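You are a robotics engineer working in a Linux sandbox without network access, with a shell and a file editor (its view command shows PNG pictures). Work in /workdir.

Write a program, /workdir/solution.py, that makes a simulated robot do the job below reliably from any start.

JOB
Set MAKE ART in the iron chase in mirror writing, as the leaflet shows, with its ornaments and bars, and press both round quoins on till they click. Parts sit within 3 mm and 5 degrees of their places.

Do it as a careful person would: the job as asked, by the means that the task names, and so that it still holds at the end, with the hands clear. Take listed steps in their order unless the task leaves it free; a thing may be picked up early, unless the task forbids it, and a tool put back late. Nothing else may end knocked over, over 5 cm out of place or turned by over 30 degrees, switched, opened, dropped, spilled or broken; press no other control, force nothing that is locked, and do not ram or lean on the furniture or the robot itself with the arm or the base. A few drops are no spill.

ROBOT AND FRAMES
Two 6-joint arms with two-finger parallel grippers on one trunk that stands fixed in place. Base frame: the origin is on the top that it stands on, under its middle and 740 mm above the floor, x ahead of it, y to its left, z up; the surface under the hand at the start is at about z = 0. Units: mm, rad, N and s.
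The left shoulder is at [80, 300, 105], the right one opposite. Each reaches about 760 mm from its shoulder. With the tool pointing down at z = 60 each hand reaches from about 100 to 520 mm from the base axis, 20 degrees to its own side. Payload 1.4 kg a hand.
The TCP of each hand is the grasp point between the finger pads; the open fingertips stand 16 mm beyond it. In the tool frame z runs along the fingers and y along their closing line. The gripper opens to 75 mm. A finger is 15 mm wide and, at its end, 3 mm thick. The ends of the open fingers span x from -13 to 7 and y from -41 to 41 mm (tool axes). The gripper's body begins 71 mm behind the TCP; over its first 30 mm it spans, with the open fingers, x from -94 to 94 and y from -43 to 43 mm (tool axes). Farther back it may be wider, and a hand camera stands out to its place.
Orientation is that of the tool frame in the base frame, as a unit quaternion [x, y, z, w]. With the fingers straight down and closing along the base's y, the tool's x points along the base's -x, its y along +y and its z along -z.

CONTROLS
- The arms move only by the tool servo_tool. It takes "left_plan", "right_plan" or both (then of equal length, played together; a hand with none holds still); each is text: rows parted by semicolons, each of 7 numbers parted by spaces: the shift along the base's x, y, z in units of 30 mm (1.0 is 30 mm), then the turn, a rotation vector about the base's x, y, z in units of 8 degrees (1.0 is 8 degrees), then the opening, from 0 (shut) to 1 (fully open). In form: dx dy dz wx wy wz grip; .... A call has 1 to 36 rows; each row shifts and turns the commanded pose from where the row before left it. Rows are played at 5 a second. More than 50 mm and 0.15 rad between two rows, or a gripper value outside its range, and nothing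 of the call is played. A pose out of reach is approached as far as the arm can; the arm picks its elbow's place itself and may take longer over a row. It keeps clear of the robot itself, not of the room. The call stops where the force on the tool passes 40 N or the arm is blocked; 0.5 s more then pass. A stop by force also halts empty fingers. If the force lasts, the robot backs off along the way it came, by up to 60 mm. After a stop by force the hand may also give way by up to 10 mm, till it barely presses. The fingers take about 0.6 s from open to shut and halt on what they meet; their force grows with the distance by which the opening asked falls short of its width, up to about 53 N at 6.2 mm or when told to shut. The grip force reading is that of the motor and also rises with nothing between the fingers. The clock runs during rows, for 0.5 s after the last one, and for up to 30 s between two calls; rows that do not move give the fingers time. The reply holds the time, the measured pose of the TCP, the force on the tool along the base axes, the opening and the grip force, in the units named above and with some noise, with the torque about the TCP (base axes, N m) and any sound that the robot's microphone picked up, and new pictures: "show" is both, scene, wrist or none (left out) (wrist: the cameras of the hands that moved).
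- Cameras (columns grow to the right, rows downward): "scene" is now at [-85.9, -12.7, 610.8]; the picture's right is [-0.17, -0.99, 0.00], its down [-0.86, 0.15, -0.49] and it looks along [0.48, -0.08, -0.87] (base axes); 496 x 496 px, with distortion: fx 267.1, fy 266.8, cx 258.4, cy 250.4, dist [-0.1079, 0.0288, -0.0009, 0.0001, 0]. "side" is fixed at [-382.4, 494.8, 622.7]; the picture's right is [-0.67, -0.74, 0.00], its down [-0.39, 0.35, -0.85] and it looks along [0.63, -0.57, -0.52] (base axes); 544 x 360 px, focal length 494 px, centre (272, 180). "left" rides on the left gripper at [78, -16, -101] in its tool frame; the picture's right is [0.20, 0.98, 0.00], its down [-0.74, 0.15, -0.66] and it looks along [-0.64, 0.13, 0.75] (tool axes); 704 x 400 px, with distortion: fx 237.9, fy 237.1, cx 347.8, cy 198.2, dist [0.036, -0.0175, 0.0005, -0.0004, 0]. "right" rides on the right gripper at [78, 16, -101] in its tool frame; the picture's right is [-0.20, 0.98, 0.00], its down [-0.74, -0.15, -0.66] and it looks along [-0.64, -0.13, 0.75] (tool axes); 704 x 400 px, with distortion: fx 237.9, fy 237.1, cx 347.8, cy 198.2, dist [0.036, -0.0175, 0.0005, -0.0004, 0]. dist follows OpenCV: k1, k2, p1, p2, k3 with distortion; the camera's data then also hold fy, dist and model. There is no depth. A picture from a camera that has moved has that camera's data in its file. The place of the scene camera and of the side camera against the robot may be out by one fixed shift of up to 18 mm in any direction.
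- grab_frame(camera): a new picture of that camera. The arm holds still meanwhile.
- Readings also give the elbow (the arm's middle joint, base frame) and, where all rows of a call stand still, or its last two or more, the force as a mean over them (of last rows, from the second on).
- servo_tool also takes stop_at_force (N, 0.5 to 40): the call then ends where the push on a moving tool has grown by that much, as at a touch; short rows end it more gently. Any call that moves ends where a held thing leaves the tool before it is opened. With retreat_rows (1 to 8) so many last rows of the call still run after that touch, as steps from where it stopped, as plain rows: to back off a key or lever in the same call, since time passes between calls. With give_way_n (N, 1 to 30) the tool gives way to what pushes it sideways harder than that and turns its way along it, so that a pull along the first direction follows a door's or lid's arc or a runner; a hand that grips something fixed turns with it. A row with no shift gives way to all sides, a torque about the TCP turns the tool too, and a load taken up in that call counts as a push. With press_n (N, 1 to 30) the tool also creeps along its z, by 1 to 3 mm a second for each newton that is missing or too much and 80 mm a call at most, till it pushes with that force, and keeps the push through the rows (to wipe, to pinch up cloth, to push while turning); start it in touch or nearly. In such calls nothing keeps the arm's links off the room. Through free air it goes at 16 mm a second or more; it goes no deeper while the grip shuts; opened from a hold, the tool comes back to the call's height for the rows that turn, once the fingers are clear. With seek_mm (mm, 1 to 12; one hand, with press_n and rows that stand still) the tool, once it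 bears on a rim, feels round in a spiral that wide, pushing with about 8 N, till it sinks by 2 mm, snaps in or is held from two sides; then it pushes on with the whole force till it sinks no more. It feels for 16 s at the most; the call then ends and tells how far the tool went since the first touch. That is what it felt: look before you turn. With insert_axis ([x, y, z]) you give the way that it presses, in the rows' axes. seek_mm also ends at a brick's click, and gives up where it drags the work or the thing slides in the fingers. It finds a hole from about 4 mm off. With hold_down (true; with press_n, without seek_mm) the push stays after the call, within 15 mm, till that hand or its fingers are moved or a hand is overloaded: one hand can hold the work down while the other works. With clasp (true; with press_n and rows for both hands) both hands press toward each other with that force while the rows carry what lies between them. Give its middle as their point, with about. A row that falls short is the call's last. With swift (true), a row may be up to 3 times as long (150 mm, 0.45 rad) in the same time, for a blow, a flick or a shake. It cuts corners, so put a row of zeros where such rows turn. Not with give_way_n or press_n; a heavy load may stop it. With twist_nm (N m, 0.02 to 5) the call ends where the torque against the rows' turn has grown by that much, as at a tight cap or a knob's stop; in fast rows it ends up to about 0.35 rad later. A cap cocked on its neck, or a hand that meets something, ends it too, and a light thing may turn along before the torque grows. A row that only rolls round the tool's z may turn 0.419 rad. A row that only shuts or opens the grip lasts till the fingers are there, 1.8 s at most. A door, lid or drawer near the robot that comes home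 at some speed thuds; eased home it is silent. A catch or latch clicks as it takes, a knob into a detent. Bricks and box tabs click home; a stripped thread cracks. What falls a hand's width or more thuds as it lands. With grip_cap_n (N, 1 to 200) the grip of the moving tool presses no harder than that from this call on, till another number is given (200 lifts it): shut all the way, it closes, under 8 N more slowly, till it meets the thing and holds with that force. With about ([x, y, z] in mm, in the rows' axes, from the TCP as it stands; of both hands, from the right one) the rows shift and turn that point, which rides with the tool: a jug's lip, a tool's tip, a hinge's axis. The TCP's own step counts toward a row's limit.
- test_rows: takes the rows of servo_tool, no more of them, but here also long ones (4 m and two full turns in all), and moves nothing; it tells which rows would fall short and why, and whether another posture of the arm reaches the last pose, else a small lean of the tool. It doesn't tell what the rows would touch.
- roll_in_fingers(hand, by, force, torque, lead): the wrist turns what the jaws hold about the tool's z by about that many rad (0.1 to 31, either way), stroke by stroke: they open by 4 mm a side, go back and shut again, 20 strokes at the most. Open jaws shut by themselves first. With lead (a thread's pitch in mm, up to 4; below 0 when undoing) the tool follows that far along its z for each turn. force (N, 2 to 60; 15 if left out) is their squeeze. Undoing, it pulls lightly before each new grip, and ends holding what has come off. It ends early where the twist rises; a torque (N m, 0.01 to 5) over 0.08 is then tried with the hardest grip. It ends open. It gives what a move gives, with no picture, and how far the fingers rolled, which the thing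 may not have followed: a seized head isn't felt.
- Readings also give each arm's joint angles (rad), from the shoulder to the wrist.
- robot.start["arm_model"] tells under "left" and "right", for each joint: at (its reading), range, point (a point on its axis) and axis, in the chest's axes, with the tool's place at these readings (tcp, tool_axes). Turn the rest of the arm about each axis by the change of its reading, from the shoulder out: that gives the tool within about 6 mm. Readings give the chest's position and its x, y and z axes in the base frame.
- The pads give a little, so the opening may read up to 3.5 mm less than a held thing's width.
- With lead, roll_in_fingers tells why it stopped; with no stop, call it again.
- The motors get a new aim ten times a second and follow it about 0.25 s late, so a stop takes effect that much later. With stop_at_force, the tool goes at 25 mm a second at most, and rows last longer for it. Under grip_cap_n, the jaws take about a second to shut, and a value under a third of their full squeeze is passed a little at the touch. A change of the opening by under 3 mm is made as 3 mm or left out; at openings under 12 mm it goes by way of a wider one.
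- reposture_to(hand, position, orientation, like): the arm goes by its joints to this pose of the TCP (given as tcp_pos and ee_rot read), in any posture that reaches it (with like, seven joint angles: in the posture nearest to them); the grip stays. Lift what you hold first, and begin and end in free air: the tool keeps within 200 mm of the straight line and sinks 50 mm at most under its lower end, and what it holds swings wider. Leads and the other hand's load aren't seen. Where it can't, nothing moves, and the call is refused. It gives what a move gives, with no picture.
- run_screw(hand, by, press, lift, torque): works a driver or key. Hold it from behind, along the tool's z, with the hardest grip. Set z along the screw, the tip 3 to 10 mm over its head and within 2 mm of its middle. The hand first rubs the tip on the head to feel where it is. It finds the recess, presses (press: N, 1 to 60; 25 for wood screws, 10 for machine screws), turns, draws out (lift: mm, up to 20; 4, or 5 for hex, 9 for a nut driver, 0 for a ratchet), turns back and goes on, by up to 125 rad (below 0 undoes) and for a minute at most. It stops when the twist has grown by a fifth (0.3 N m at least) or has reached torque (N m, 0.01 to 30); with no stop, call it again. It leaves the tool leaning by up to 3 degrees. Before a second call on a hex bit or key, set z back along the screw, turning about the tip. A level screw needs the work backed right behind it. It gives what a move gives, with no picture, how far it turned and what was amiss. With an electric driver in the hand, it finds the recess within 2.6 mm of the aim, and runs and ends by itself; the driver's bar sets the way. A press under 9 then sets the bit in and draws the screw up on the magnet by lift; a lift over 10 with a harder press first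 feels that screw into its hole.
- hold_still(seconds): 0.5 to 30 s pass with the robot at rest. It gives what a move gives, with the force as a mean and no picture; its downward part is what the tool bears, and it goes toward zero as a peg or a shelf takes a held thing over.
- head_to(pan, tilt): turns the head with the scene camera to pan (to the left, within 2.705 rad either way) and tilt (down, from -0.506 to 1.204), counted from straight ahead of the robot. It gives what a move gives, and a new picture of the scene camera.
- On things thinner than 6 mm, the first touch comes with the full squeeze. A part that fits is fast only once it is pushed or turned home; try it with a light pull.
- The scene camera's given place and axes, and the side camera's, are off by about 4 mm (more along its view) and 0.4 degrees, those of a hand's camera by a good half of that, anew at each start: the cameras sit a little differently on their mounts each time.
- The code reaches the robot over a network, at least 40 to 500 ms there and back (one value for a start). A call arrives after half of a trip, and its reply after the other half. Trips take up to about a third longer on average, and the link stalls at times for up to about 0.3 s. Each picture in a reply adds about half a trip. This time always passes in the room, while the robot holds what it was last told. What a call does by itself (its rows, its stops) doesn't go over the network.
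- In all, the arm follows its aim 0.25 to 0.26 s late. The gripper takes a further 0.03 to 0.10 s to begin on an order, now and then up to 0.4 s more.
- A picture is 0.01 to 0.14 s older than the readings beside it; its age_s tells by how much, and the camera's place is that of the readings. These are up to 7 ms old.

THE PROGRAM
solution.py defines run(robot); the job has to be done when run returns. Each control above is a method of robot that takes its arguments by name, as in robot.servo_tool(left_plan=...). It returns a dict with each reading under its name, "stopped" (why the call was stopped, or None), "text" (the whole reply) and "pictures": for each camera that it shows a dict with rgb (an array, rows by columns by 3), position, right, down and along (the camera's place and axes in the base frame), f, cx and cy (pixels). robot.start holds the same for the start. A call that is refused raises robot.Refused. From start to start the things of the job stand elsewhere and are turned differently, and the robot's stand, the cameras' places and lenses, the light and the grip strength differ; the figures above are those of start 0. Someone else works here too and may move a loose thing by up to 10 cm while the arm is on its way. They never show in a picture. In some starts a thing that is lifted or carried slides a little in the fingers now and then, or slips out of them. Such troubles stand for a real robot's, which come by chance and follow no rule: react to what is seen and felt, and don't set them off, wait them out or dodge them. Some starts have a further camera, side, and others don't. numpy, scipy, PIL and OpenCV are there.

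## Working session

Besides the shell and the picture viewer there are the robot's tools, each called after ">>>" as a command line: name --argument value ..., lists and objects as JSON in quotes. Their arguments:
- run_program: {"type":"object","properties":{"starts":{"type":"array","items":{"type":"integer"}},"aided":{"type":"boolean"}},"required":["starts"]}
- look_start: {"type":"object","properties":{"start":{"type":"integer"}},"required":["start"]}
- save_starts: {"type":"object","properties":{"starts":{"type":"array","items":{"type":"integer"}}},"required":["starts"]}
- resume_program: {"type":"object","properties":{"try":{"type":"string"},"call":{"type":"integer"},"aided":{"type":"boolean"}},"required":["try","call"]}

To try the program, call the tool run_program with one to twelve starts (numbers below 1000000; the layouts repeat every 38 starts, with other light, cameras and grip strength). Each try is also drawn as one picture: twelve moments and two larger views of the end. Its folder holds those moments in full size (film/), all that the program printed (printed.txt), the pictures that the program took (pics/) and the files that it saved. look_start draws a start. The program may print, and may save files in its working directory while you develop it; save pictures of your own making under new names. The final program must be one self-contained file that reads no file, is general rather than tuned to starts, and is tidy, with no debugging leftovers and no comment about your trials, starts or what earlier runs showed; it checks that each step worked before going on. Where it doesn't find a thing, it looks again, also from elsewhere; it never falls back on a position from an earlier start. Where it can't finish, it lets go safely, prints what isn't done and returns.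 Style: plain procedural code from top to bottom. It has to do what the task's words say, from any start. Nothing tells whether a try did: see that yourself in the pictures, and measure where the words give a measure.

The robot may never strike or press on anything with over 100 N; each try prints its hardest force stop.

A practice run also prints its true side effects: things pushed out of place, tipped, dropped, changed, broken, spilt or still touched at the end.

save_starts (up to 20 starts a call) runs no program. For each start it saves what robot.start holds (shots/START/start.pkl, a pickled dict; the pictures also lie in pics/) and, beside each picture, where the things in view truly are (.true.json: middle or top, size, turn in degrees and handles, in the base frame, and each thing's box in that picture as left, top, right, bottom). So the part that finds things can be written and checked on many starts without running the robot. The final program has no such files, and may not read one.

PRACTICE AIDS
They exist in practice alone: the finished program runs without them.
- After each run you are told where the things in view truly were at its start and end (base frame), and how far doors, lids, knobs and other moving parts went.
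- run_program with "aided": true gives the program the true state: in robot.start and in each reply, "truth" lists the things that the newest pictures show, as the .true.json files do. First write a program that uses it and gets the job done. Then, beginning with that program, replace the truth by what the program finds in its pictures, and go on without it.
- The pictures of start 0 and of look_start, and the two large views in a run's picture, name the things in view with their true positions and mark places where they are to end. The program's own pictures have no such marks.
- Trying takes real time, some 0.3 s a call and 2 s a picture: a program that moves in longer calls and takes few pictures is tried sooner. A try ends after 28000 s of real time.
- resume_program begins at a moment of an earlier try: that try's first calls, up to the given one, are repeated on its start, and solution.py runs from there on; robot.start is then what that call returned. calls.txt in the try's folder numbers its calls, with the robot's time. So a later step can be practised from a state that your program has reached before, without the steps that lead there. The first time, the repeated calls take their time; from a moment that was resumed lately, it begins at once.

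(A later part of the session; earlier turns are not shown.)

```bash
cd /workdir; grep -n "^def " src/*
```

```text
src/20_geom.py:3:def rot(vector):
src/20_geom.py:7:def turn_of(R):
src/20_geom.py:11:def frame(R=np.eye(3), p=(0, 0, 0)):
src/20_geom.py:17:def shift(x, y, z):
src/20_geom.py:21:def flat(x, y, yaw, z=0.):
src/20_geom.py:25:def inv(T):
src/20_geom.py:29:def apply(T, points):
src/20_geom.py:33:def nudged(T, twist):
src/20_geom.py:37:def twist_between(A, B):
src/20_geom.py:42:def yaw_of(T):
src/20_geom.py:46:def levelled(T, z=0.):
src/20_geom.py:50:def wrap(angle, period=2 * np.pi):
src/20_geom.py:54:def tool(p, yaw, lean=0., side=0.):
src/20_geom.py:59:def chain(hand, q):
src/20_geom.py:70:def fk(hand, q):
src/20_geom.py:74:def ik(hand, T):
src/20_geom.py:92:def joint_room(q):
src/20_geom.py:96:def box(pose, low, high):
src/20_geom.py:100:def part_box(kind, pose):
src/20_geom.py:105:def chase_boxes(pose):
src/20_geom.py:112:def hidden(eye, points, boxes):
src/30_edges.py:3:def view_of(picture):
src/30_edges.py:11:def pixels(view, points):
src/30_edges.py:22:def sample(image, uv, how=cv2.INTER_LINEAR):
src/30_edges.py:27:def line(a, b, step, trim=1.5):
src/30_edges.py:36:def corners(x, y, z):
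src/30_edges.py:40:def outline(points, step):
src/30_edges.py:45:def circle(x, y, z, radius, count):
src/30_edges.py:50:def glyph_mask(kind):
src/30_edges.py:59:def edges_of(kind, eye, plain=False):
src/30_edges.py:94:def finger_edges(opening):
src/30_edges.py:103:def mask_gripper(view, mount, opening):
src/30_edges.py:117:def probe_edges(view, pose, edges, reach):
src/30_edges.py:138:def fit_edges(view, guess, doubt, visible):
src/30_edges.py:193:def overhang(view, kind, pose, covers):
src/30_edges.py:213:def fit_thing(view, kind, guess, doubt, covers=(), held=False, plain=False):
src/30_edges.py:235:def spread_of(*sigmas):
src/40_room.py:3:def finger_points(opening):
src/40_room.py:14:def hand_balls(hand, opening):
src/40_room.py:23:def part_balls(kind, pose):
src/40_room.py:31:def middle_of(kind, pose):
src/40_room.py:35:def toppled(part):
src/40_room.py:39:def grounded(kind, R, point=(0, 0, 0)):
src/40_room.py:45:def at_rest(kind, pose, level=0.):
src/40_room.py:55:def lie_of(part):
src/40_room.py:62:def distances(points, boxes):
src/40_room.py:72:def clearance(poses, balls, boxes):
src/40_room.py:77:def lowest(pose, balls):
src/40_room.py:81:def robot_boxes():
src/40_room.py:91:def drawn_back(boxes, part):
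src/40_room.py:98:def pose_of(job, part):
src/40_room.py:102:def obstacles(job, arm=None, near=None, without=None):
src/40_room.py:119:def foot_room(hand, poses):
src/40_room.py:128:def wrist_room(job, hand, poses):
src/40_room.py:137:def reachable(job, arm, poses, margin=.04):
src/40_room.py:142:def raised(pose, by):
src/50_move.py:3:def read_joints(hand, reply):
src/50_move.py:7:def new_arm(hand, reply):
src/50_move.py:16:def true_joints(job, arm):
src/50_move.py:20:def tool_pose(job, arm):
src/50_move.py:24:def lose(job, part, pose, why='lost sight of the %s'):
src/50_move.py:35:def rows_for(hand, a, b):
src/50_move.py:40:def rows_through(arm, commands):
src/50_move.py:48:def playable(job, arm, commands):
src/50_move.py:57:def send(job, arm, commands, still=2, **options):
src/50_move.py:85:def friction(arm, q):
src/50_move.py:89:def follow(job, arm, path, ease_off=True):
src/50_move.py:107:def runs_free(arm):
src/50_move.py:113:def slacken(job, arm):
src/50_move.py:118:def straight(hand, start, goal, step):
src/50_move.py:126:def glide(job, arm, goal, step=8., ease_off=True):
src/50_move.py:130:def fine_joints(hand, q, goal, slack=0.):
src/50_move.py:147:def above(arm, goal, up):
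src/50_move.py:152:def creep(job, arm, goal, which=SHOULDER + WRIST, slack=0., ease_off=True):
src/50_move.py:160:def miss(job, arm, goal):
src/50_move.py:167:def settle(job, arm, goal, within, slack=2.5):
src/50_move.py:187:def lead_for(hand, q, point, force):
src/50_move.py:193:def bear(job, arm, point, force):
src/50_move.py:202:def set_opening(job, arm, opening):
src/50_move.py:207:def balls_of(arm):
src/50_move.py:212:def swing(hand, start, goal, balls):
src/50_move.py:224:def drawn_in(hand, pose, balls, radius, height):
src/50_move.py:231:def folded(arm, yaw, height=35., lean=.2):
src/50_move.py:235:def find_route(job, arm, goal, beyond=()):
src/50_move.py:266:def travel(job, arm, goal):
src/50_move.py:279:def rise(job, arm, height=40.):
src/50_move.py:293:def park(job, arm):
src/50_move.py:308:def use(job, hand):
src/60_look.py:10:def camera_pose(view, belief):
src/60_look.py:16:def look(job, arm):
src/60_look.py:26:def scene_view(job, reply):
src/60_look.py:34:def find_mount(job, arm):
src/60_look.py:47:def belief_slopes(job, view, pose_for):
src/60_look.py:55:def covers_for(job, view, pose, without=None):
src/60_look.py:67:def see_chase(job, view):
src/60_look.py:85:def chase_may_have_moved(job, by):
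src/60_look.py:89:def keep_chase(job, view):
src/60_look.py:98:def reads_right(view, kind, pose):
src/60_look.py:117:def wrong_end(view, kind, pose):
src/60_look.py:135:def in_chase(job, point):
src/60_look.py:139:def level_at(job, arm, point):
src/60_look.py:149:def see_loose(job, view, part, within):
src/60_look.py:175:def see_seated(job, view, part, within):
src/60_look.py:192:def see_held(job, view, part):
src/60_look.py:206:def look_pose(job, arm, point, height=130., turn=0., ahead=.36):
src/60_look.py:226:def look_at(job, arm, point, **how):
src/70_find.py:8:def sort_colours(view):
src/70_find.py:30:def colour_at(view, points, *names):
src/70_find.py:38:def search_flat(score, low, high):
src/70_find.py:51:def shown_share(views, poses, points, name):
src/70_find.py:57:def find_chase(job, views):
src/70_find.py:73:def pin_signs(view, chase):
src/70_find.py:87:def find_leaflet(job, views):
src/70_find.py:109:def block_templates():
src/70_find.py:125:def read_block(view, near):
src/70_find.py:146:def ground_under(view):
src/70_find.py:152:def sightings(view):
src/70_find.py:171:def new_part(kind, pose):
src/70_find.py:177:def loose_parts(job, kind=None):
src/70_find.py:181:def note_ground(job, view):
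src/70_find.py:185:def table_top(job):
src/70_find.py:191:def likeliest_lie(job, view, kind, near):
src/70_find.py:214:def note_toppled(job, view, kind):
src/70_find.py:228:def note_parts(job, view, without=None):
src/70_find.py:257:def scene_views(job, pans):
src/70_find.py:261:def survey(job, found):
src/70_find.py:271:def find_chase_again(job):
src/70_find.py:278:def calibrate(job, hand):
src/70_find.py:293:def lacking(job):
src/70_find.py:299:def search_table(job, turn):
src/80_plan.py:10:def grips_for(kind, leans=LEANS, sides=(0,)):
src/80_plan.py:27:def toppled_grips(kind, lie, leans):
src/80_plan.py:43:def turns_of(kind):
src/80_plan.py:49:def strain(job, arm, poses):
src/80_plan.py:66:def can_work_at(job, arm, goal, force=3., stir=6.):
src/80_plan.py:79:def room_on_way_down(pose, balls, boxes):
src/80_plan.py:83:def opening_for(job, arm, part, grip, pose):
src/80_plan.py:94:def drop_for(job, arm, part, in_hand, width, seat):
src/80_plan.py:110:def ways_to_pick(job, part, grips):
src/80_plan.py:124:def ways_to_set(job, part, seat):
src/80_plan.py:140:def free_spots(job, part, lie):
src/80_plan.py:151:def roomy(job, arm, part, goal, width):
src/80_plan.py:158:def plan_relay(job, part, picks, sets, lie=np.eye(4)):
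src/80_plan.py:175:def plan_righting(job, part):
src/80_plan.py:187:def plan_for(job, part, seat):
src/80_plan.py:205:def pushing_poses(part, axis):
src/80_plan.py:229:def plan_push(job, part, axis, gap):
src/85_work.py:3:def seat_of(number):
src/85_work.py:7:def go_over(job, arm, goal, height=HOVER):
src/85_work.py:14:def let_go(job, arm, opening):
src/85_work.py:22:def pick(job, part, plan):
src/85_work.py:63:def lay_down(job, arm, spot):
src/85_work.py:83:def put_aside(job, arm):
src/85_work.py:95:def aim_at(job, arm, seat):
src/85_work.py:103:def set_in(job, arm, seat):
src/85_work.py:131:def measure(job, part):
src/85_work.py:149:def unseat(job, part):
src/85_work.py:155:def push(job, part, axis, gap):
src/85_work.py:179:def offset_of(part):
src/85_work.py:186:def tighten(job, part):
src/87_quoin.py:9:def line_up(job, arm, over):
src/87_quoin.py:25:def press_held(job, arm, seat):
src/87_quoin.py:41:def set_quoin(job, arm, seat):
src/87_quoin.py:63:def press_quoin(job, part):
src/90_run.py:3:def get_bearings(job):
src/90_run.py:27:def choose(job, number):
src/90_run.py:46:def fetch(job, number):
src/90_run.py:62:def recover(job):
src/90_run.py:79:def check_form(job):
src/90_run.py:100:def open_places(job):
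src/90_run.py:105:def next_step(job):
src/90_run.py:118:def set_form(job):
src/90_run.py:139:def stand_back(job):
src/90_run.py:152:def new_job(robot):
src/90_run.py:159:def run(robot):
```

```bash
cd /workdir; cat src/10_head.py src/70_find.py
```

```text
"""Sets the printing form MAKE ART in the iron chase and locks it with the two quoins.

Units are mm, rad and N. Poses are 4 x 4 matrices. The frame of the chase and of each part has its
origin in the middle of its underside, x along the lines of type and y up the letters.
"""
import re
from itertools import product
from types import SimpleNamespace as Record

import cv2
import numpy as np
from scipy.ndimage import gaussian_filter1d, maximum_filter1d
from scipy.spatial.transform import Rotation

# ---------------------------------------------------------------- the form, as the leaflet shows it

OUTER, INNER, WALL_TOP, FLOOR = (102.5, 83.8), (88.5, 69.8), 13., 5.
PINS, PIN_TOP = ((-75.5, 14.2), (20.5, -56.8)), 15.
BLOCK_TOP, GLYPH_TOP, QUOIN_FOOT, BORE = 21., 23.2, 11.1, 4.
SIZE = {'M': (40, 42, BLOCK_TOP), 'A': (34, 42, BLOCK_TOP), 'K': (33, 42, BLOCK_TOP), 'E': (28, 42, BLOCK_TOP),
        'R': (32, 42, BLOCK_TOP), 'T': (30, 42, BLOCK_TOP), 'diamond': (20, 42, BLOCK_TOP),
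        'tree': (20, 42, BLOCK_TOP), 'long bar': (136, 14, 14), 'side bar': (110, 14, 14), 'quoin': (26, 26, 19)}
HALF_TURN_ALIKE = ('diamond', 'long bar', 'side bar')
LENGTHWISE = {'long bar': 0, 'side bar': 1}   # the chase's axis along which a bar lies
GLYPHS = {
    'M': [[(-18, 18.6), (-18, -18.4), (-11.1, -18.4), (-10.7, 6.7), (-3.4, -12.8), (3.4, -12.8), (10.7, 6.7),
           (11.1, -18.4), (18, -18.4), (18, 18.6), (7.3, 18.6), (0, -2.5), (-7.3, 18.6)]],
    'A': [[(-3.8, 18.5), (-14.9, -18.3), (-7.3, -18.3), (-5.1, -11), (5.1, -11), (7.3, -18.3), (14.9, -18.3),
           (3.8, 18.5)], [(0, 5.4), (3, -4.4), (-3, -4.4)]],
    'K': [[(14.3, 18.4), (7.3, 18.4), (7.2, .8), (-5.4, 18.4), (-13.6, 18.4), (-3.5, 3.7), (-14.2, -18.3),
           (-6, -18.3), (1.8, -2.9), (7.3, -4.2), (7.3, -18.3), (14.3, -18.3)]],
    'E': [[(11.9, 18.3), (-11.9, 18.3), (-11.9, 11.5), (4.9, 11.5), (4.9, 3.2), (-8.2, 3.2), (-8.2, -3.2),
           (4.9, -3.2), (4.9, -11.5), (-11.9, -11.5), (-11.9, -18.3), (11.9, -18.3)]],
    'R': [[(13.8, 18.5), (-1.7, 18.5), (-7.9, 16.9), (-12, 12.8), (-13.7, 7.6), (-12.1, 1.9), (-6.3, -3.3),
           (-14, -18.5), (-5.8, -18.5), (1.7, -3.7), (6.7, -3.8), (6.7, -18.5), (13.8, -18.5)],
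          [(-6.2, 10), (-2.2, 12), (6.7, 11.9), (6.7, 2.8), (-3.3, 2.9), (-6.3, 5.8)]],
    'T': [[(-12.9, 18.4), (-12.9, 11.2), (-3.6, 11.2), (-3.6, -18.5), (3.6, -18.5), (3.6, 11.2), (12.9, 11.2),
           (12.9, 18.4)]],
    'diamond': [[(0, 15), (-8, 0), (0, -15), (8, 0)]],
    'tree': [[(0, 18.8), (-5.6, 2), (-2.6, 1.4), (-7.8, -11.4), (-2, -11.7), (-1.9, -19), (1.9, -19), (2, -11.7),
              (7.8, -11.4), (2.6, 1.4), (5.6, 2)]]}
# Kind, x, y and turn of each place in the chase, in the leaflet's order.
PLACES = (('M', 68.5, 48.8, 0), ('A', 31.5, 48.8, 0), ('K', -2, 48.8, 0), ('E', -32.5, 48.8, 0),
          ('long bar', 20.5, 20.8, 0),
          ('diamond', 78.5, -7.2, 0), ('A', 51.5, -7.2, 0), ('R', 18.5, -7.2, 0), ('T', -12.5, -7.2, 0),
          ('tree', -37.5, -7.2, 0),
          ('long bar', 20.5, -35.2, 0), ('side bar', -54.5, 14.8, np.pi / 2),
          ('quoin', *PINS[0], 0), ('quoin', *PINS[1], 0))

# ---------------------------------------------------------------- the robot

HANDS = ('left', 'right')
BASE = {'left': np.array([60., 300., 105.]), 'right': np.array([60., -300., 105.])}
JOINT_AT = np.array([[0, 0, 0], [20, 0, 0], [20, 0, 264], [265, 0, 324], [265, 0, 250], [265, 0, 250]], float)
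JOINT_AXIS = np.array([[0, 0, 1], [0, 1, 0], [0, 1, 0], [0, 1, 0], [1, 0, 0], [0, 0, 1]], float)
JOINT_LOW = np.array([-2.55, -1.50, -1.17, -3.05, -1.48, -2.05])
JOINT_HIGH = np.array([2.55, 2.0, 1.45, -0.04, 1.48, 2.05])
# How far a joint's command has to lead it, backward and forward, and how much more for each mm of reach.
FRICTION = np.array([[-.0045, -.002, -.009, -.008, -.006, -.0065], [.0045, .006, .008, .005, .006, .0065]])
PER_REACH = np.array([[0, -3.6e-5, 0, 0, 0, 0], [0, 1.1e-5, 1.4e-5, 0, 0, 0]])
BACKLASH = np.array([.003, .0015, 0, 0, 0, 0])         # how far a link trails its motor
STIFFNESS = np.array([80, 80, 80, 10, 10, 10]) * 1e3   # N mm for each rad that a joint is held off its command
SHOULDER, WRIST = [1], [3, 4, 5]
TIP, WRIST_AT = np.array([0., 0., 18.]), np.array([-44, 0, -166.3])   # in the tool's frame
DOWN = np.diag([-1., 1., -1.])
# Outline of a finger as its camera sees it: tool x, distance from its gripping face, tool z.
FINGER = np.array([[-47.2, 2.1, -33], [-10.7, -.1, 8], [-1.8, .2, 16], [5.2, 1.4, 16], [6.3, 2.5, 16],
                   [6.5, 7.5, -12.5], [6.7, 21.4, -46]])
MOUNT = {'left': ((-.599, -.4884, 1.3038), (78, -16, -101)), 'right': ((-.5152, -.6325, 1.6896), (78, 16, -101))}


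class GiveUp(Exception):
    """The job can't be carried on."""


class Setback(Exception):
    """A step didn't work; it can be tried anew after a fresh look."""


# ---------------------------------------------------------------- finding the chase, the leaflet and the parts

GROUND = np.stack(np.meshgrid(np.arange(-200., 801, 10), np.arange(-850., 851, 10), 0., indexing='ij'), -1)[:, :, 0]
LEAFLET = frame(rot([np.radians(58), 0, 0]))   # the sheet's plane, from the middle of its lower edge
TOUCH = np.ones((3, 3), np.uint8)


def sort_colours(view):
    """Sorts a picture's pixels by their colour against the table's, the bluest of its large bright areas."""
    logs = np.log(cv2.GaussianBlur(view.rgb, (0, 0), .8) + 10)
    some = logs[::4, ::4][view.free[::4, ::4] > 0]
    some = some[some[:, 1] > np.percentile(some[:, 1], 90) - .6]
    order = np.argsort(some[:, 2] - some[:, 0])
    logs -= np.median(some[order[int(.82 * len(order)):int(.96 * len(order))]], 0)
    light, warm, red = logs[..., 0], logs[..., 0] - logs[..., 2], logs[..., 0] - logs[..., 1]
    colours = {'table': (abs(warm) < .11) & (abs(red) < .1) & (light > -.8),
               'iron': (abs(warm - .23) < .12) & (abs(red - .13) < .07) & (light > -.8) & (light < .1),
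               'paper': (abs(warm - .25) < .17) & ((red > .11) | (view.rgb[..., 0] > 240)) & (light > .05),
               'block': (warm > .5) & (red > .35 * warm) & (red < .51 * warm),
               'long bar': (warm > .65) & (red > .52 * warm) & (red < .68 * warm),
               'side bar': warm < -.35,
               'quoin': (warm > .8) & (red > .15 * warm) & (red < .34 * warm),
               'diamond': (warm > .7) & (red > .68 * warm),
               'tree': red < .3 * warm - .2,
               'relief': np.exp(light - np.maximum(0, red - .35)),
               'seen': np.ones_like(light)}
    view.colours = {name: (mask * view.free).astype(np.float32) for name, mask in colours.items()}


def colour_at(view, points, *names):
    """How much of these colours the view shows at points of the base frame, given as rows and columns."""
    if not hasattr(view, 'colours'):
        sort_colours(view)
    uv = pixels(view, apply(inv(view.pose), points))
    return [sample(view.colours[name], uv) for name in names]


def search_flat(score, low, high):
    """The x, y and turn within a range that score best. score takes a stack of poses."""
    random = np.random.default_rng(1)
    tries, spread = random.uniform(low, high, (12000, 3)), np.array([20, 20, .12])
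    for _ in range(8):
        poses = np.tile(np.eye(4), (len(tries), 1, 1))
        poses[:, :3, :3], poses[:, :2, 3] = Rotation.from_euler('z', tries[:, 2:]).as_matrix(), tries[:, :2]
        scores = np.concatenate([score(some) for some in np.array_split(poses, len(poses) // 1000)])
        best = tries[np.argsort(-scores)[:25]]
        tries, spread = np.vstack([best, np.repeat(best, 40, 0) + random.normal(size=(1000, 3)) * spread]), .65 * spread
    return best[0], scores.max()


def shown_share(views, poses, points, name):
    """For each pose, the share of its points that the views show in a colour."""
    placed = np.einsum('pij,nj->pni', poses[:, :3, :3], points) + poses[:, None, :3, 3]
    return np.mean([colour_at(view, placed, name)[0].mean(1) for view in views], 0)


def find_chase(job, views):
    """Finds the chase in the scene camera's pictures, up to a half turn. Tells whether it did."""
    rim = outline(corners(OUTER[0] - 7, OUTER[1] - 7, WALL_TOP), 20)[:, :3]
    around = outline(corners(OUTER[0] + 14, OUTER[1] + 14, 4), 22)[:, :3]
    middle = outline(corners(45, 35, FLOOR), 40)[:, :3]
    place, score = search_flat(
        lambda poses: shown_share(views, poses, rim, 'iron') + shown_share(views, poses, around, 'table')
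        - shown_share(views, poses, np.vstack([rim, middle]), 'table'), (50, -500, 0), (600, 500, np.pi))
    trace('say', job, 'chase found', place, score)  #D
    place[2] = job.belief[CHASE][2] + wrap(place[2] - job.belief[CHASE][2], np.pi)
    job.belief[CHASE], job.chase = place, flat(*place)
    job.doubt[CHASE], job.doubt[:, CHASE] = 0, 0
    job.doubt[CHASE, CHASE] = np.diag(FIRST_DOUBT[CHASE] ** 2)
    return score > .9 and any([see_chase(job, view) for view in views])


def pin_signs(view, chase):
    """How much more the view shows pins where this pose of the chase has them than where a half turn has."""
    signs = []
    for pose in (chase, chase @ flat(0, 0, np.pi)):
        for (x, y), along in zip(PINS, ((0, 1, 0), (1, 0, 0))):
            points = np.array([[(x, y, z) + step * np.array(along) for z in (6, 9, 12, 15, 17)]
                               for step in np.arange(-14, 15, 2)])
            shade, seen = colour_at(view, apply(pose, points), 'relief', 'seen')
            shade = np.log(shade + .05)
            bump = np.abs(shade[4:-4] - (shade[:-8] + shade[8:]) / 2).mean(1)
            signs.append(bump[1:-1].max() if seen.min() > .99 else np.nan)
    return np.nansum(np.subtract(signs[:2], signs[2:]))


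def find_leaflet(job, views):
    """Finds the leaflet, and notes it, the wall behind it and the strip with the tins as things in the way."""
    def sheet(x, y, step):
        return apply(LEAFLET, outline(corners(x, y, 0), step)[:, :3] + (0, 156, 0))

    edge, within, around = sheet(205, 151, 30), sheet(120, 70, 40), sheet(218, 164, 30)
    before = line((-200, -14, 0), (200, -14, 0), 25)[:, :3]
    place, score = search_flat(
        lambda poses: shown_share(views, poses, np.vstack([edge, within]), 'paper')
        - shown_share(views, poses, around, 'paper') - shown_share(views, poses, edge, 'table')
        + .4 * shown_share(views, poses, before, 'table'),
        (200, -600, -2.7), (800, 600, -.45))
    trace('say', job, 'leaflet found', place, score)  #D
    if score < .55:
        return False
    pose = flat(*place)
    job.furniture = [box(pose @ LEAFLET, (-218, -10, -200), (218, 320, 6)),
                     box(pose, (-2000, 205, 0), (2000, 900, 900))]
    job.tins = [box(pose, (-2000, 50, 0), (2000, 185, 58))]
    return True


def block_templates():
    """Each block's face at each turn, on a grid of 1.5 mm: kinds and turns, the face, and its bare wood."""
    grid = np.stack(np.meshgrid(*[np.arange(-19, 20) * 1.5] * 2, indexing='ij'), -1)
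    names, faces, woods = [], [], []
    for kind, glyph in SOFT_GLYPHS.items():
        for yaw in np.arange(48) * np.pi / 24:
            local = grid @ rot([0, 0, yaw])[:2, :2]
            names.append((kind, yaw))
            faces.append((np.abs(local) < np.array(SIZE[kind][:2]) / 2 - .3).all(-1).ravel())
            woods.append(1 - sample(glyph, (local + 30) * 5).ravel())
    return names, np.array(faces, np.float32), np.array(woods, np.float32)


TEMPLATES = block_templates()


def read_block(view, near):
    """The kind, pose and merit of the block that fits best about a point of its underside."""
    names, faces, woods = TEMPLATES
    grid = np.stack(np.meshgrid(*[np.arange(-33, 34) * 1.5] * 2, 22., indexing='ij'), -1)[:, :, 0] + near
    relief, table, seen, red, green = [
        np.lib.stride_tricks.sliding_window_view(image, (39, 39)).reshape(29 * 29, -1)
        for image in colour_at(view, grid, 'relief', 'table', 'seen', 'diamond', 'tree')]
    weights = faces / faces.sum(1, keepdims=True)
    pattern = woods - (weights * woods).sum(1, keepdims=True)
    pattern /= np.sqrt((weights * pattern ** 2).sum(1, keepdims=True))
    spread = np.sqrt(np.maximum(relief ** 2 @ weights.T - (relief @ weights.T) ** 2, .01))
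    merit = relief @ (weights * pattern).T / spread - (table + 3 * (1 - seen)) @ weights.T
    for kind, colour in (('diamond', red), ('tree', green)):
        wanted = np.array([name[0] == kind for name in names])
        shown = np.minimum(colour @ weights.T / .08, 1)
        merit -= .3 * np.abs(shown - wanted)
    at, which = np.unravel_index(merit.argmax(), merit.shape)
    x, y = near[:2] + 1.5 * (np.array(divmod(at, 29)) - 14)
    return names[which][0], flat(x, y, names[which][1], near[2]), merit.max()


def ground_under(view):
    """A grid of 3 mm on the table round a hand's camera, and how aslant the camera sees each of its points."""
    grid = np.stack(np.meshgrid(*[np.arange(-110, 111) * 3.] * 2, 0., indexing='ij'), -1)[:, :, 0]
    return grid + (*view.pose[:2, 3], 0), np.linalg.norm(grid, axis=2) / view.pose[2, 3]


def sightings(view):
    """The kind, rough pose and merit of each quoin, bar and upright block that a hand's camera shows well."""
    grid, slant = ground_under(view)
    steep = slant < 1.6
    wood = cv2.GaussianBlur(colour_at(view, grid + (0, 0, 16), 'block')[0], (0, 0), 4)
    peaks = (wood > .15) & (wood == cv2.dilate(wood, np.ones((9, 9)))) & steep & (cv2.blur(wood, (41, 41)) < .45)
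    found = [read_block(view, near) for near in grid[peaks]]
    for kind in ('long bar', 'side bar', 'quoin'):
        mask = (colour_at(view, grid + (0, 0, .65 * SIZE[kind][2]), kind)[0] > .5).astype(np.uint8)
        count, labels = cv2.connectedComponents(cv2.morphologyEx(mask, cv2.MORPH_CLOSE, TOUCH))
        for blob in (labels == k for k in range(1, count) if steep[labels == k].mean() > .5):
            points, flank = grid[blob], SIZE[kind][2] * slant[blob].mean()
            _, sizes, axes = np.linalg.svd(points[:, :2] - points[:, :2].mean(0), full_matrices=False)
            length, width = np.resize(sizes, 2) * np.sqrt(12 / len(points))
            if -17 < length - SIZE[kind][0] < max(17, 8 + flank) and 8 < width < max(36, 22 + flank):
                found.append((kind, flat(*points[:, :2].mean(0), np.arctan2(*axes[0, ::-1])), .8))
    return sorted((sighting for sighting in found if sighting[2] > .67), key=lambda sighting: -sighting[2])


def new_part(kind, pose):
    """seat is its pose in the chase once it lies there, and place the number of its place in the form."""
    return Record(kind=kind, pose=pose, seat=None, place=None, held=False, relayed=False, flipped=False,
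                  done=False, merit=0., pushes=[])


def loose_parts(job, kind=None):
    return [part for part in job.parts if part.seat is None and not part.held and kind in (None, part.kind)]


def note_ground(job, view):
    job.bare |= colour_at(view, GROUND, 'table')[0] > .9


def table_top(job):
    """Which points of the ground lie on the table."""
    bare = cv2.morphologyEx(job.bare.astype(np.uint8), cv2.MORPH_OPEN, np.ones((5, 5), np.uint8))
    return cv2.fillConvexPoly(np.zeros_like(bare), cv2.convexHull(cv2.findNonZero(bare)), 1) > 0


def likeliest_lie(job, view, kind, near):
    """The block or quoin, whichever way up, that best explains a patch of colour about a point; or None.
    That can only be told from well above."""
    if np.linalg.norm(view.pose[:2, 3] - near[:2]) > .95 * view.pose[2, 3]:
        return None
    middle, level = np.array([0, 0, SIZE[kind][2] / 2]), level_at(job, view.arm, near)
    colour, third = ('quoin', (0, 0, 0)) if kind == 'quoin' else ('block', (0, np.pi / 2, 0))
    rims, best, found = part_balls(kind, np.eye(4))[::2, :3] - middle, 0., None
    for turn in ((np.pi, 0, 0), (np.pi / 2, 0, 0), third):
        lie = grounded(kind, rot(turn), (0, 0, level))
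        inner, outer = [apply(lie, middle + rims * (1 + by / np.array(SIZE[kind]))) for by in (-5, 7)]
        place, score = search_flat(
            lambda poses: shown_share([view], poses, inner, colour) - .6 * shown_share([view], poses, outer, colour),
            (*near[:2] - 22, 0), (*near[:2] + 22, 2 * np.pi))
        for yaw in np.arange(12 if kind == 'quoin' and abs(lie[2, 2]) < .7 else 1) * np.pi / 6:
            part = new_part(kind, flat(*place) @ flat(0, 0, yaw) @ lie)
            share = see_loose(job, view, part, 3.)
            trace('say', job, 'lie', kind, turn, score, share)  #D
            if share and share + score / 2 > best:
                best, found = share + score / 2, part
    return found


def note_toppled(job, view, kind):
    """Adds a block that a hand's camera shows on its side or upside down."""
    grid, slant = ground_under(view)
    grid = grid + (0, 0, 12)
    known = [part_box(part.kind, pose_of(job, part)) for part in job.parts if not part.held] + job.furniture
    unknown = (distances(grid, known) > 4) & ~hidden(view.pose[:3, 3], grid.reshape(-1, 3), known).reshape(slant.shape)
    patch = cv2.GaussianBlur(colour_at(view, grid, 'block')[0] * unknown, (0, 0), 4)
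    peaks = (patch > .25) & (patch == cv2.dilate(patch, np.ones((13, 13)))) & (slant < 1.3)
    for near in grid[peaks & (cv2.blur(patch, (41, 41)) < .45)][:4]:
        part = likeliest_lie(job, view, kind, near)
        if part is not None and distances(middle_of(kind, part.pose), known) > 5:
            return job.parts.append(part)


def note_parts(job, view, without=None):
    """Adds the loose parts that a hand's camera shows to those that are known. Those of a kind that has been lost
    may lie any way up."""
    note_ground(job, view)
    for kind, pose, merit in sightings(view):
        known = job.parts
        twins = [part for part in known
                 if not part.held and np.linalg.norm(middle_of(part.kind, pose_of(job, part))[:2] - pose[:2, 3]) < 22]
        settled = any(part is without or part.seat is not None or toppled(part)
                      or part.merit >= merit and part.kind != kind for part in twins)
        if settled or hidden(view.pose[:3, 3], pose[None, :3, 3], job.furniture)[0]:
            continue
        job.parts = [other for other in known if not any(other is twin for twin in twins)]
        if kind == 'quoin' and kind in job.lost_kinds:
            seen = likeliest_lie(job, view, kind, pose[:3, 3])
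        else:
            guesses = [new_part(kind, pose @ flat(0, 0, turn)) for turn in ((0, np.pi) if kind in GLYPHS else (0,))]
            seen = next((guess for guess in guesses if see_loose(job, view, guess, 4.)), None)
        if seen is None:
            job.parts = known
            continue
        part = next((twin for twin in twins if twin.kind == kind), seen)
        turn = min(turns_of(kind), key=lambda turn: abs(yaw_of(inv(part.pose) @ seen.pose @ turn)))
        part.pose, part.merit = seen.pose @ turn, max(merit, part.merit)
        job.parts.append(part)
    for kind in job.lost_kinds.intersection(lacking(job), GLYPHS):
        note_toppled(job, view, kind)


def scene_views(job, pans):
    return [scene_view(job, job.robot.head_to(pan=float(pan), tilt=1.1)) for pan in pans]


def survey(job, found):
    """Takes pictures with the scene camera, in more and more directions, till found(job, views) holds."""
    pan = job.robot.start['head pan, tilt'][0]
    for pans in ((pan,), (pan + .35, pan - .35), (.7, 0, -.7)):
        views = scene_views(job, pans)
        if found(job, views):
            return views
    raise GiveUp('the scene camera does not show the chase or the leaflet')


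def find_chase_again(job):
    for arm in job.arms.values():
        park(job, arm)
    survey(job, find_chase)
    job.chase_lost = False


def calibrate(job, hand):
    """Looks at the chase from several sides, which shows the offsets of the arm's joints. Gives the good views."""
    sights = []
    for x, y, height, turn in ((0, 0, 150, 0), (0, 0, 90, 1.1), (0, 0, 90, -1.1), (-60, 0, 70, 0), (0, 60, 120, .5),
                               (0, -60, 70, -.5), (40, 0, 130, 0), (-40, 40, 160, -.8), (-40, -40, 160, .8)):
        view = look_at(job, use(job, hand), job.chase[:3, 3] + (x, y, 0), height=height, turn=turn)
        if view is not None and see_chase(job, view):
            sights.append((view, job.chase))
        elif view is not None:
            find_chase_again(job)
        if len(sights) == 5:
            break
    return sights


def lacking(job):
    """The kinds of which fewer parts are known than the form needs."""
    kinds = [place[0] for place in PLACES]
    return [kind for kind in SIZE if sum(part.kind == kind for part in job.parts) < kinds.count(kind)]


def search_table(job, turn):
    """Looks for the parts that are lacking: first where the scene camera shows colour, then where it shows nothing.
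    turn is the side from which the hands look."""
    for arm in job.arms.values():
        park(job, arm)
    job.bare[:] = False
    interest = np.ones(job.bare.shape, np.float32)
    for view in scene_views(job, (.7, -.7, 0)):
        note_ground(job, view)
        coloured = sum(colour_at(view, GROUND + (0, 0, 12), 'block', 'long bar', 'side bar', 'quoin'))
        behind = hidden(view.pose[:3, 3], GROUND.reshape(-1, 3), job.furniture).reshape(coloured.shape)
        interest = np.maximum(interest, 300 * coloured * ~behind * (cv2.blur(coloured, (11, 11)) < .4))
    nearness = {hand: np.linalg.norm(GROUND[..., :2] - BASE[hand][:2], axis=2) for hand in HANDS}
    interest *= table_top(job) & (np.minimum(*nearness.values()) < 680) & (GROUND[..., 0] > -50)
    for _ in range(40):
        interest[job.bare & (interest <= 1) | (distances(GROUND + (0, 0, 8), obstacles(job)) < 16)] = 0
        dense = cv2.GaussianBlur(interest, (0, 0), 3.5)
        if not lacking(job) or dense.max() < .12:
            return
        cell = np.unravel_index(np.argmax(dense * (1 + 3 * (nearness[job.hand] < 420))), dense.shape)
        point = GROUND[cell]
        for hand in sorted(HANDS, key=lambda hand: nearness[hand][cell] - 60 * (hand == job.hand)):
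            if look_pose(job, job.arms[hand], point, turn=turn) is not None:
                view = look_at(job, use(job, hand), point, turn=turn)
                if view is not None:
                    note_parts(job, view)
                    break
        interest[np.linalg.norm(GROUND - point, axis=2) < 50] = 0
```

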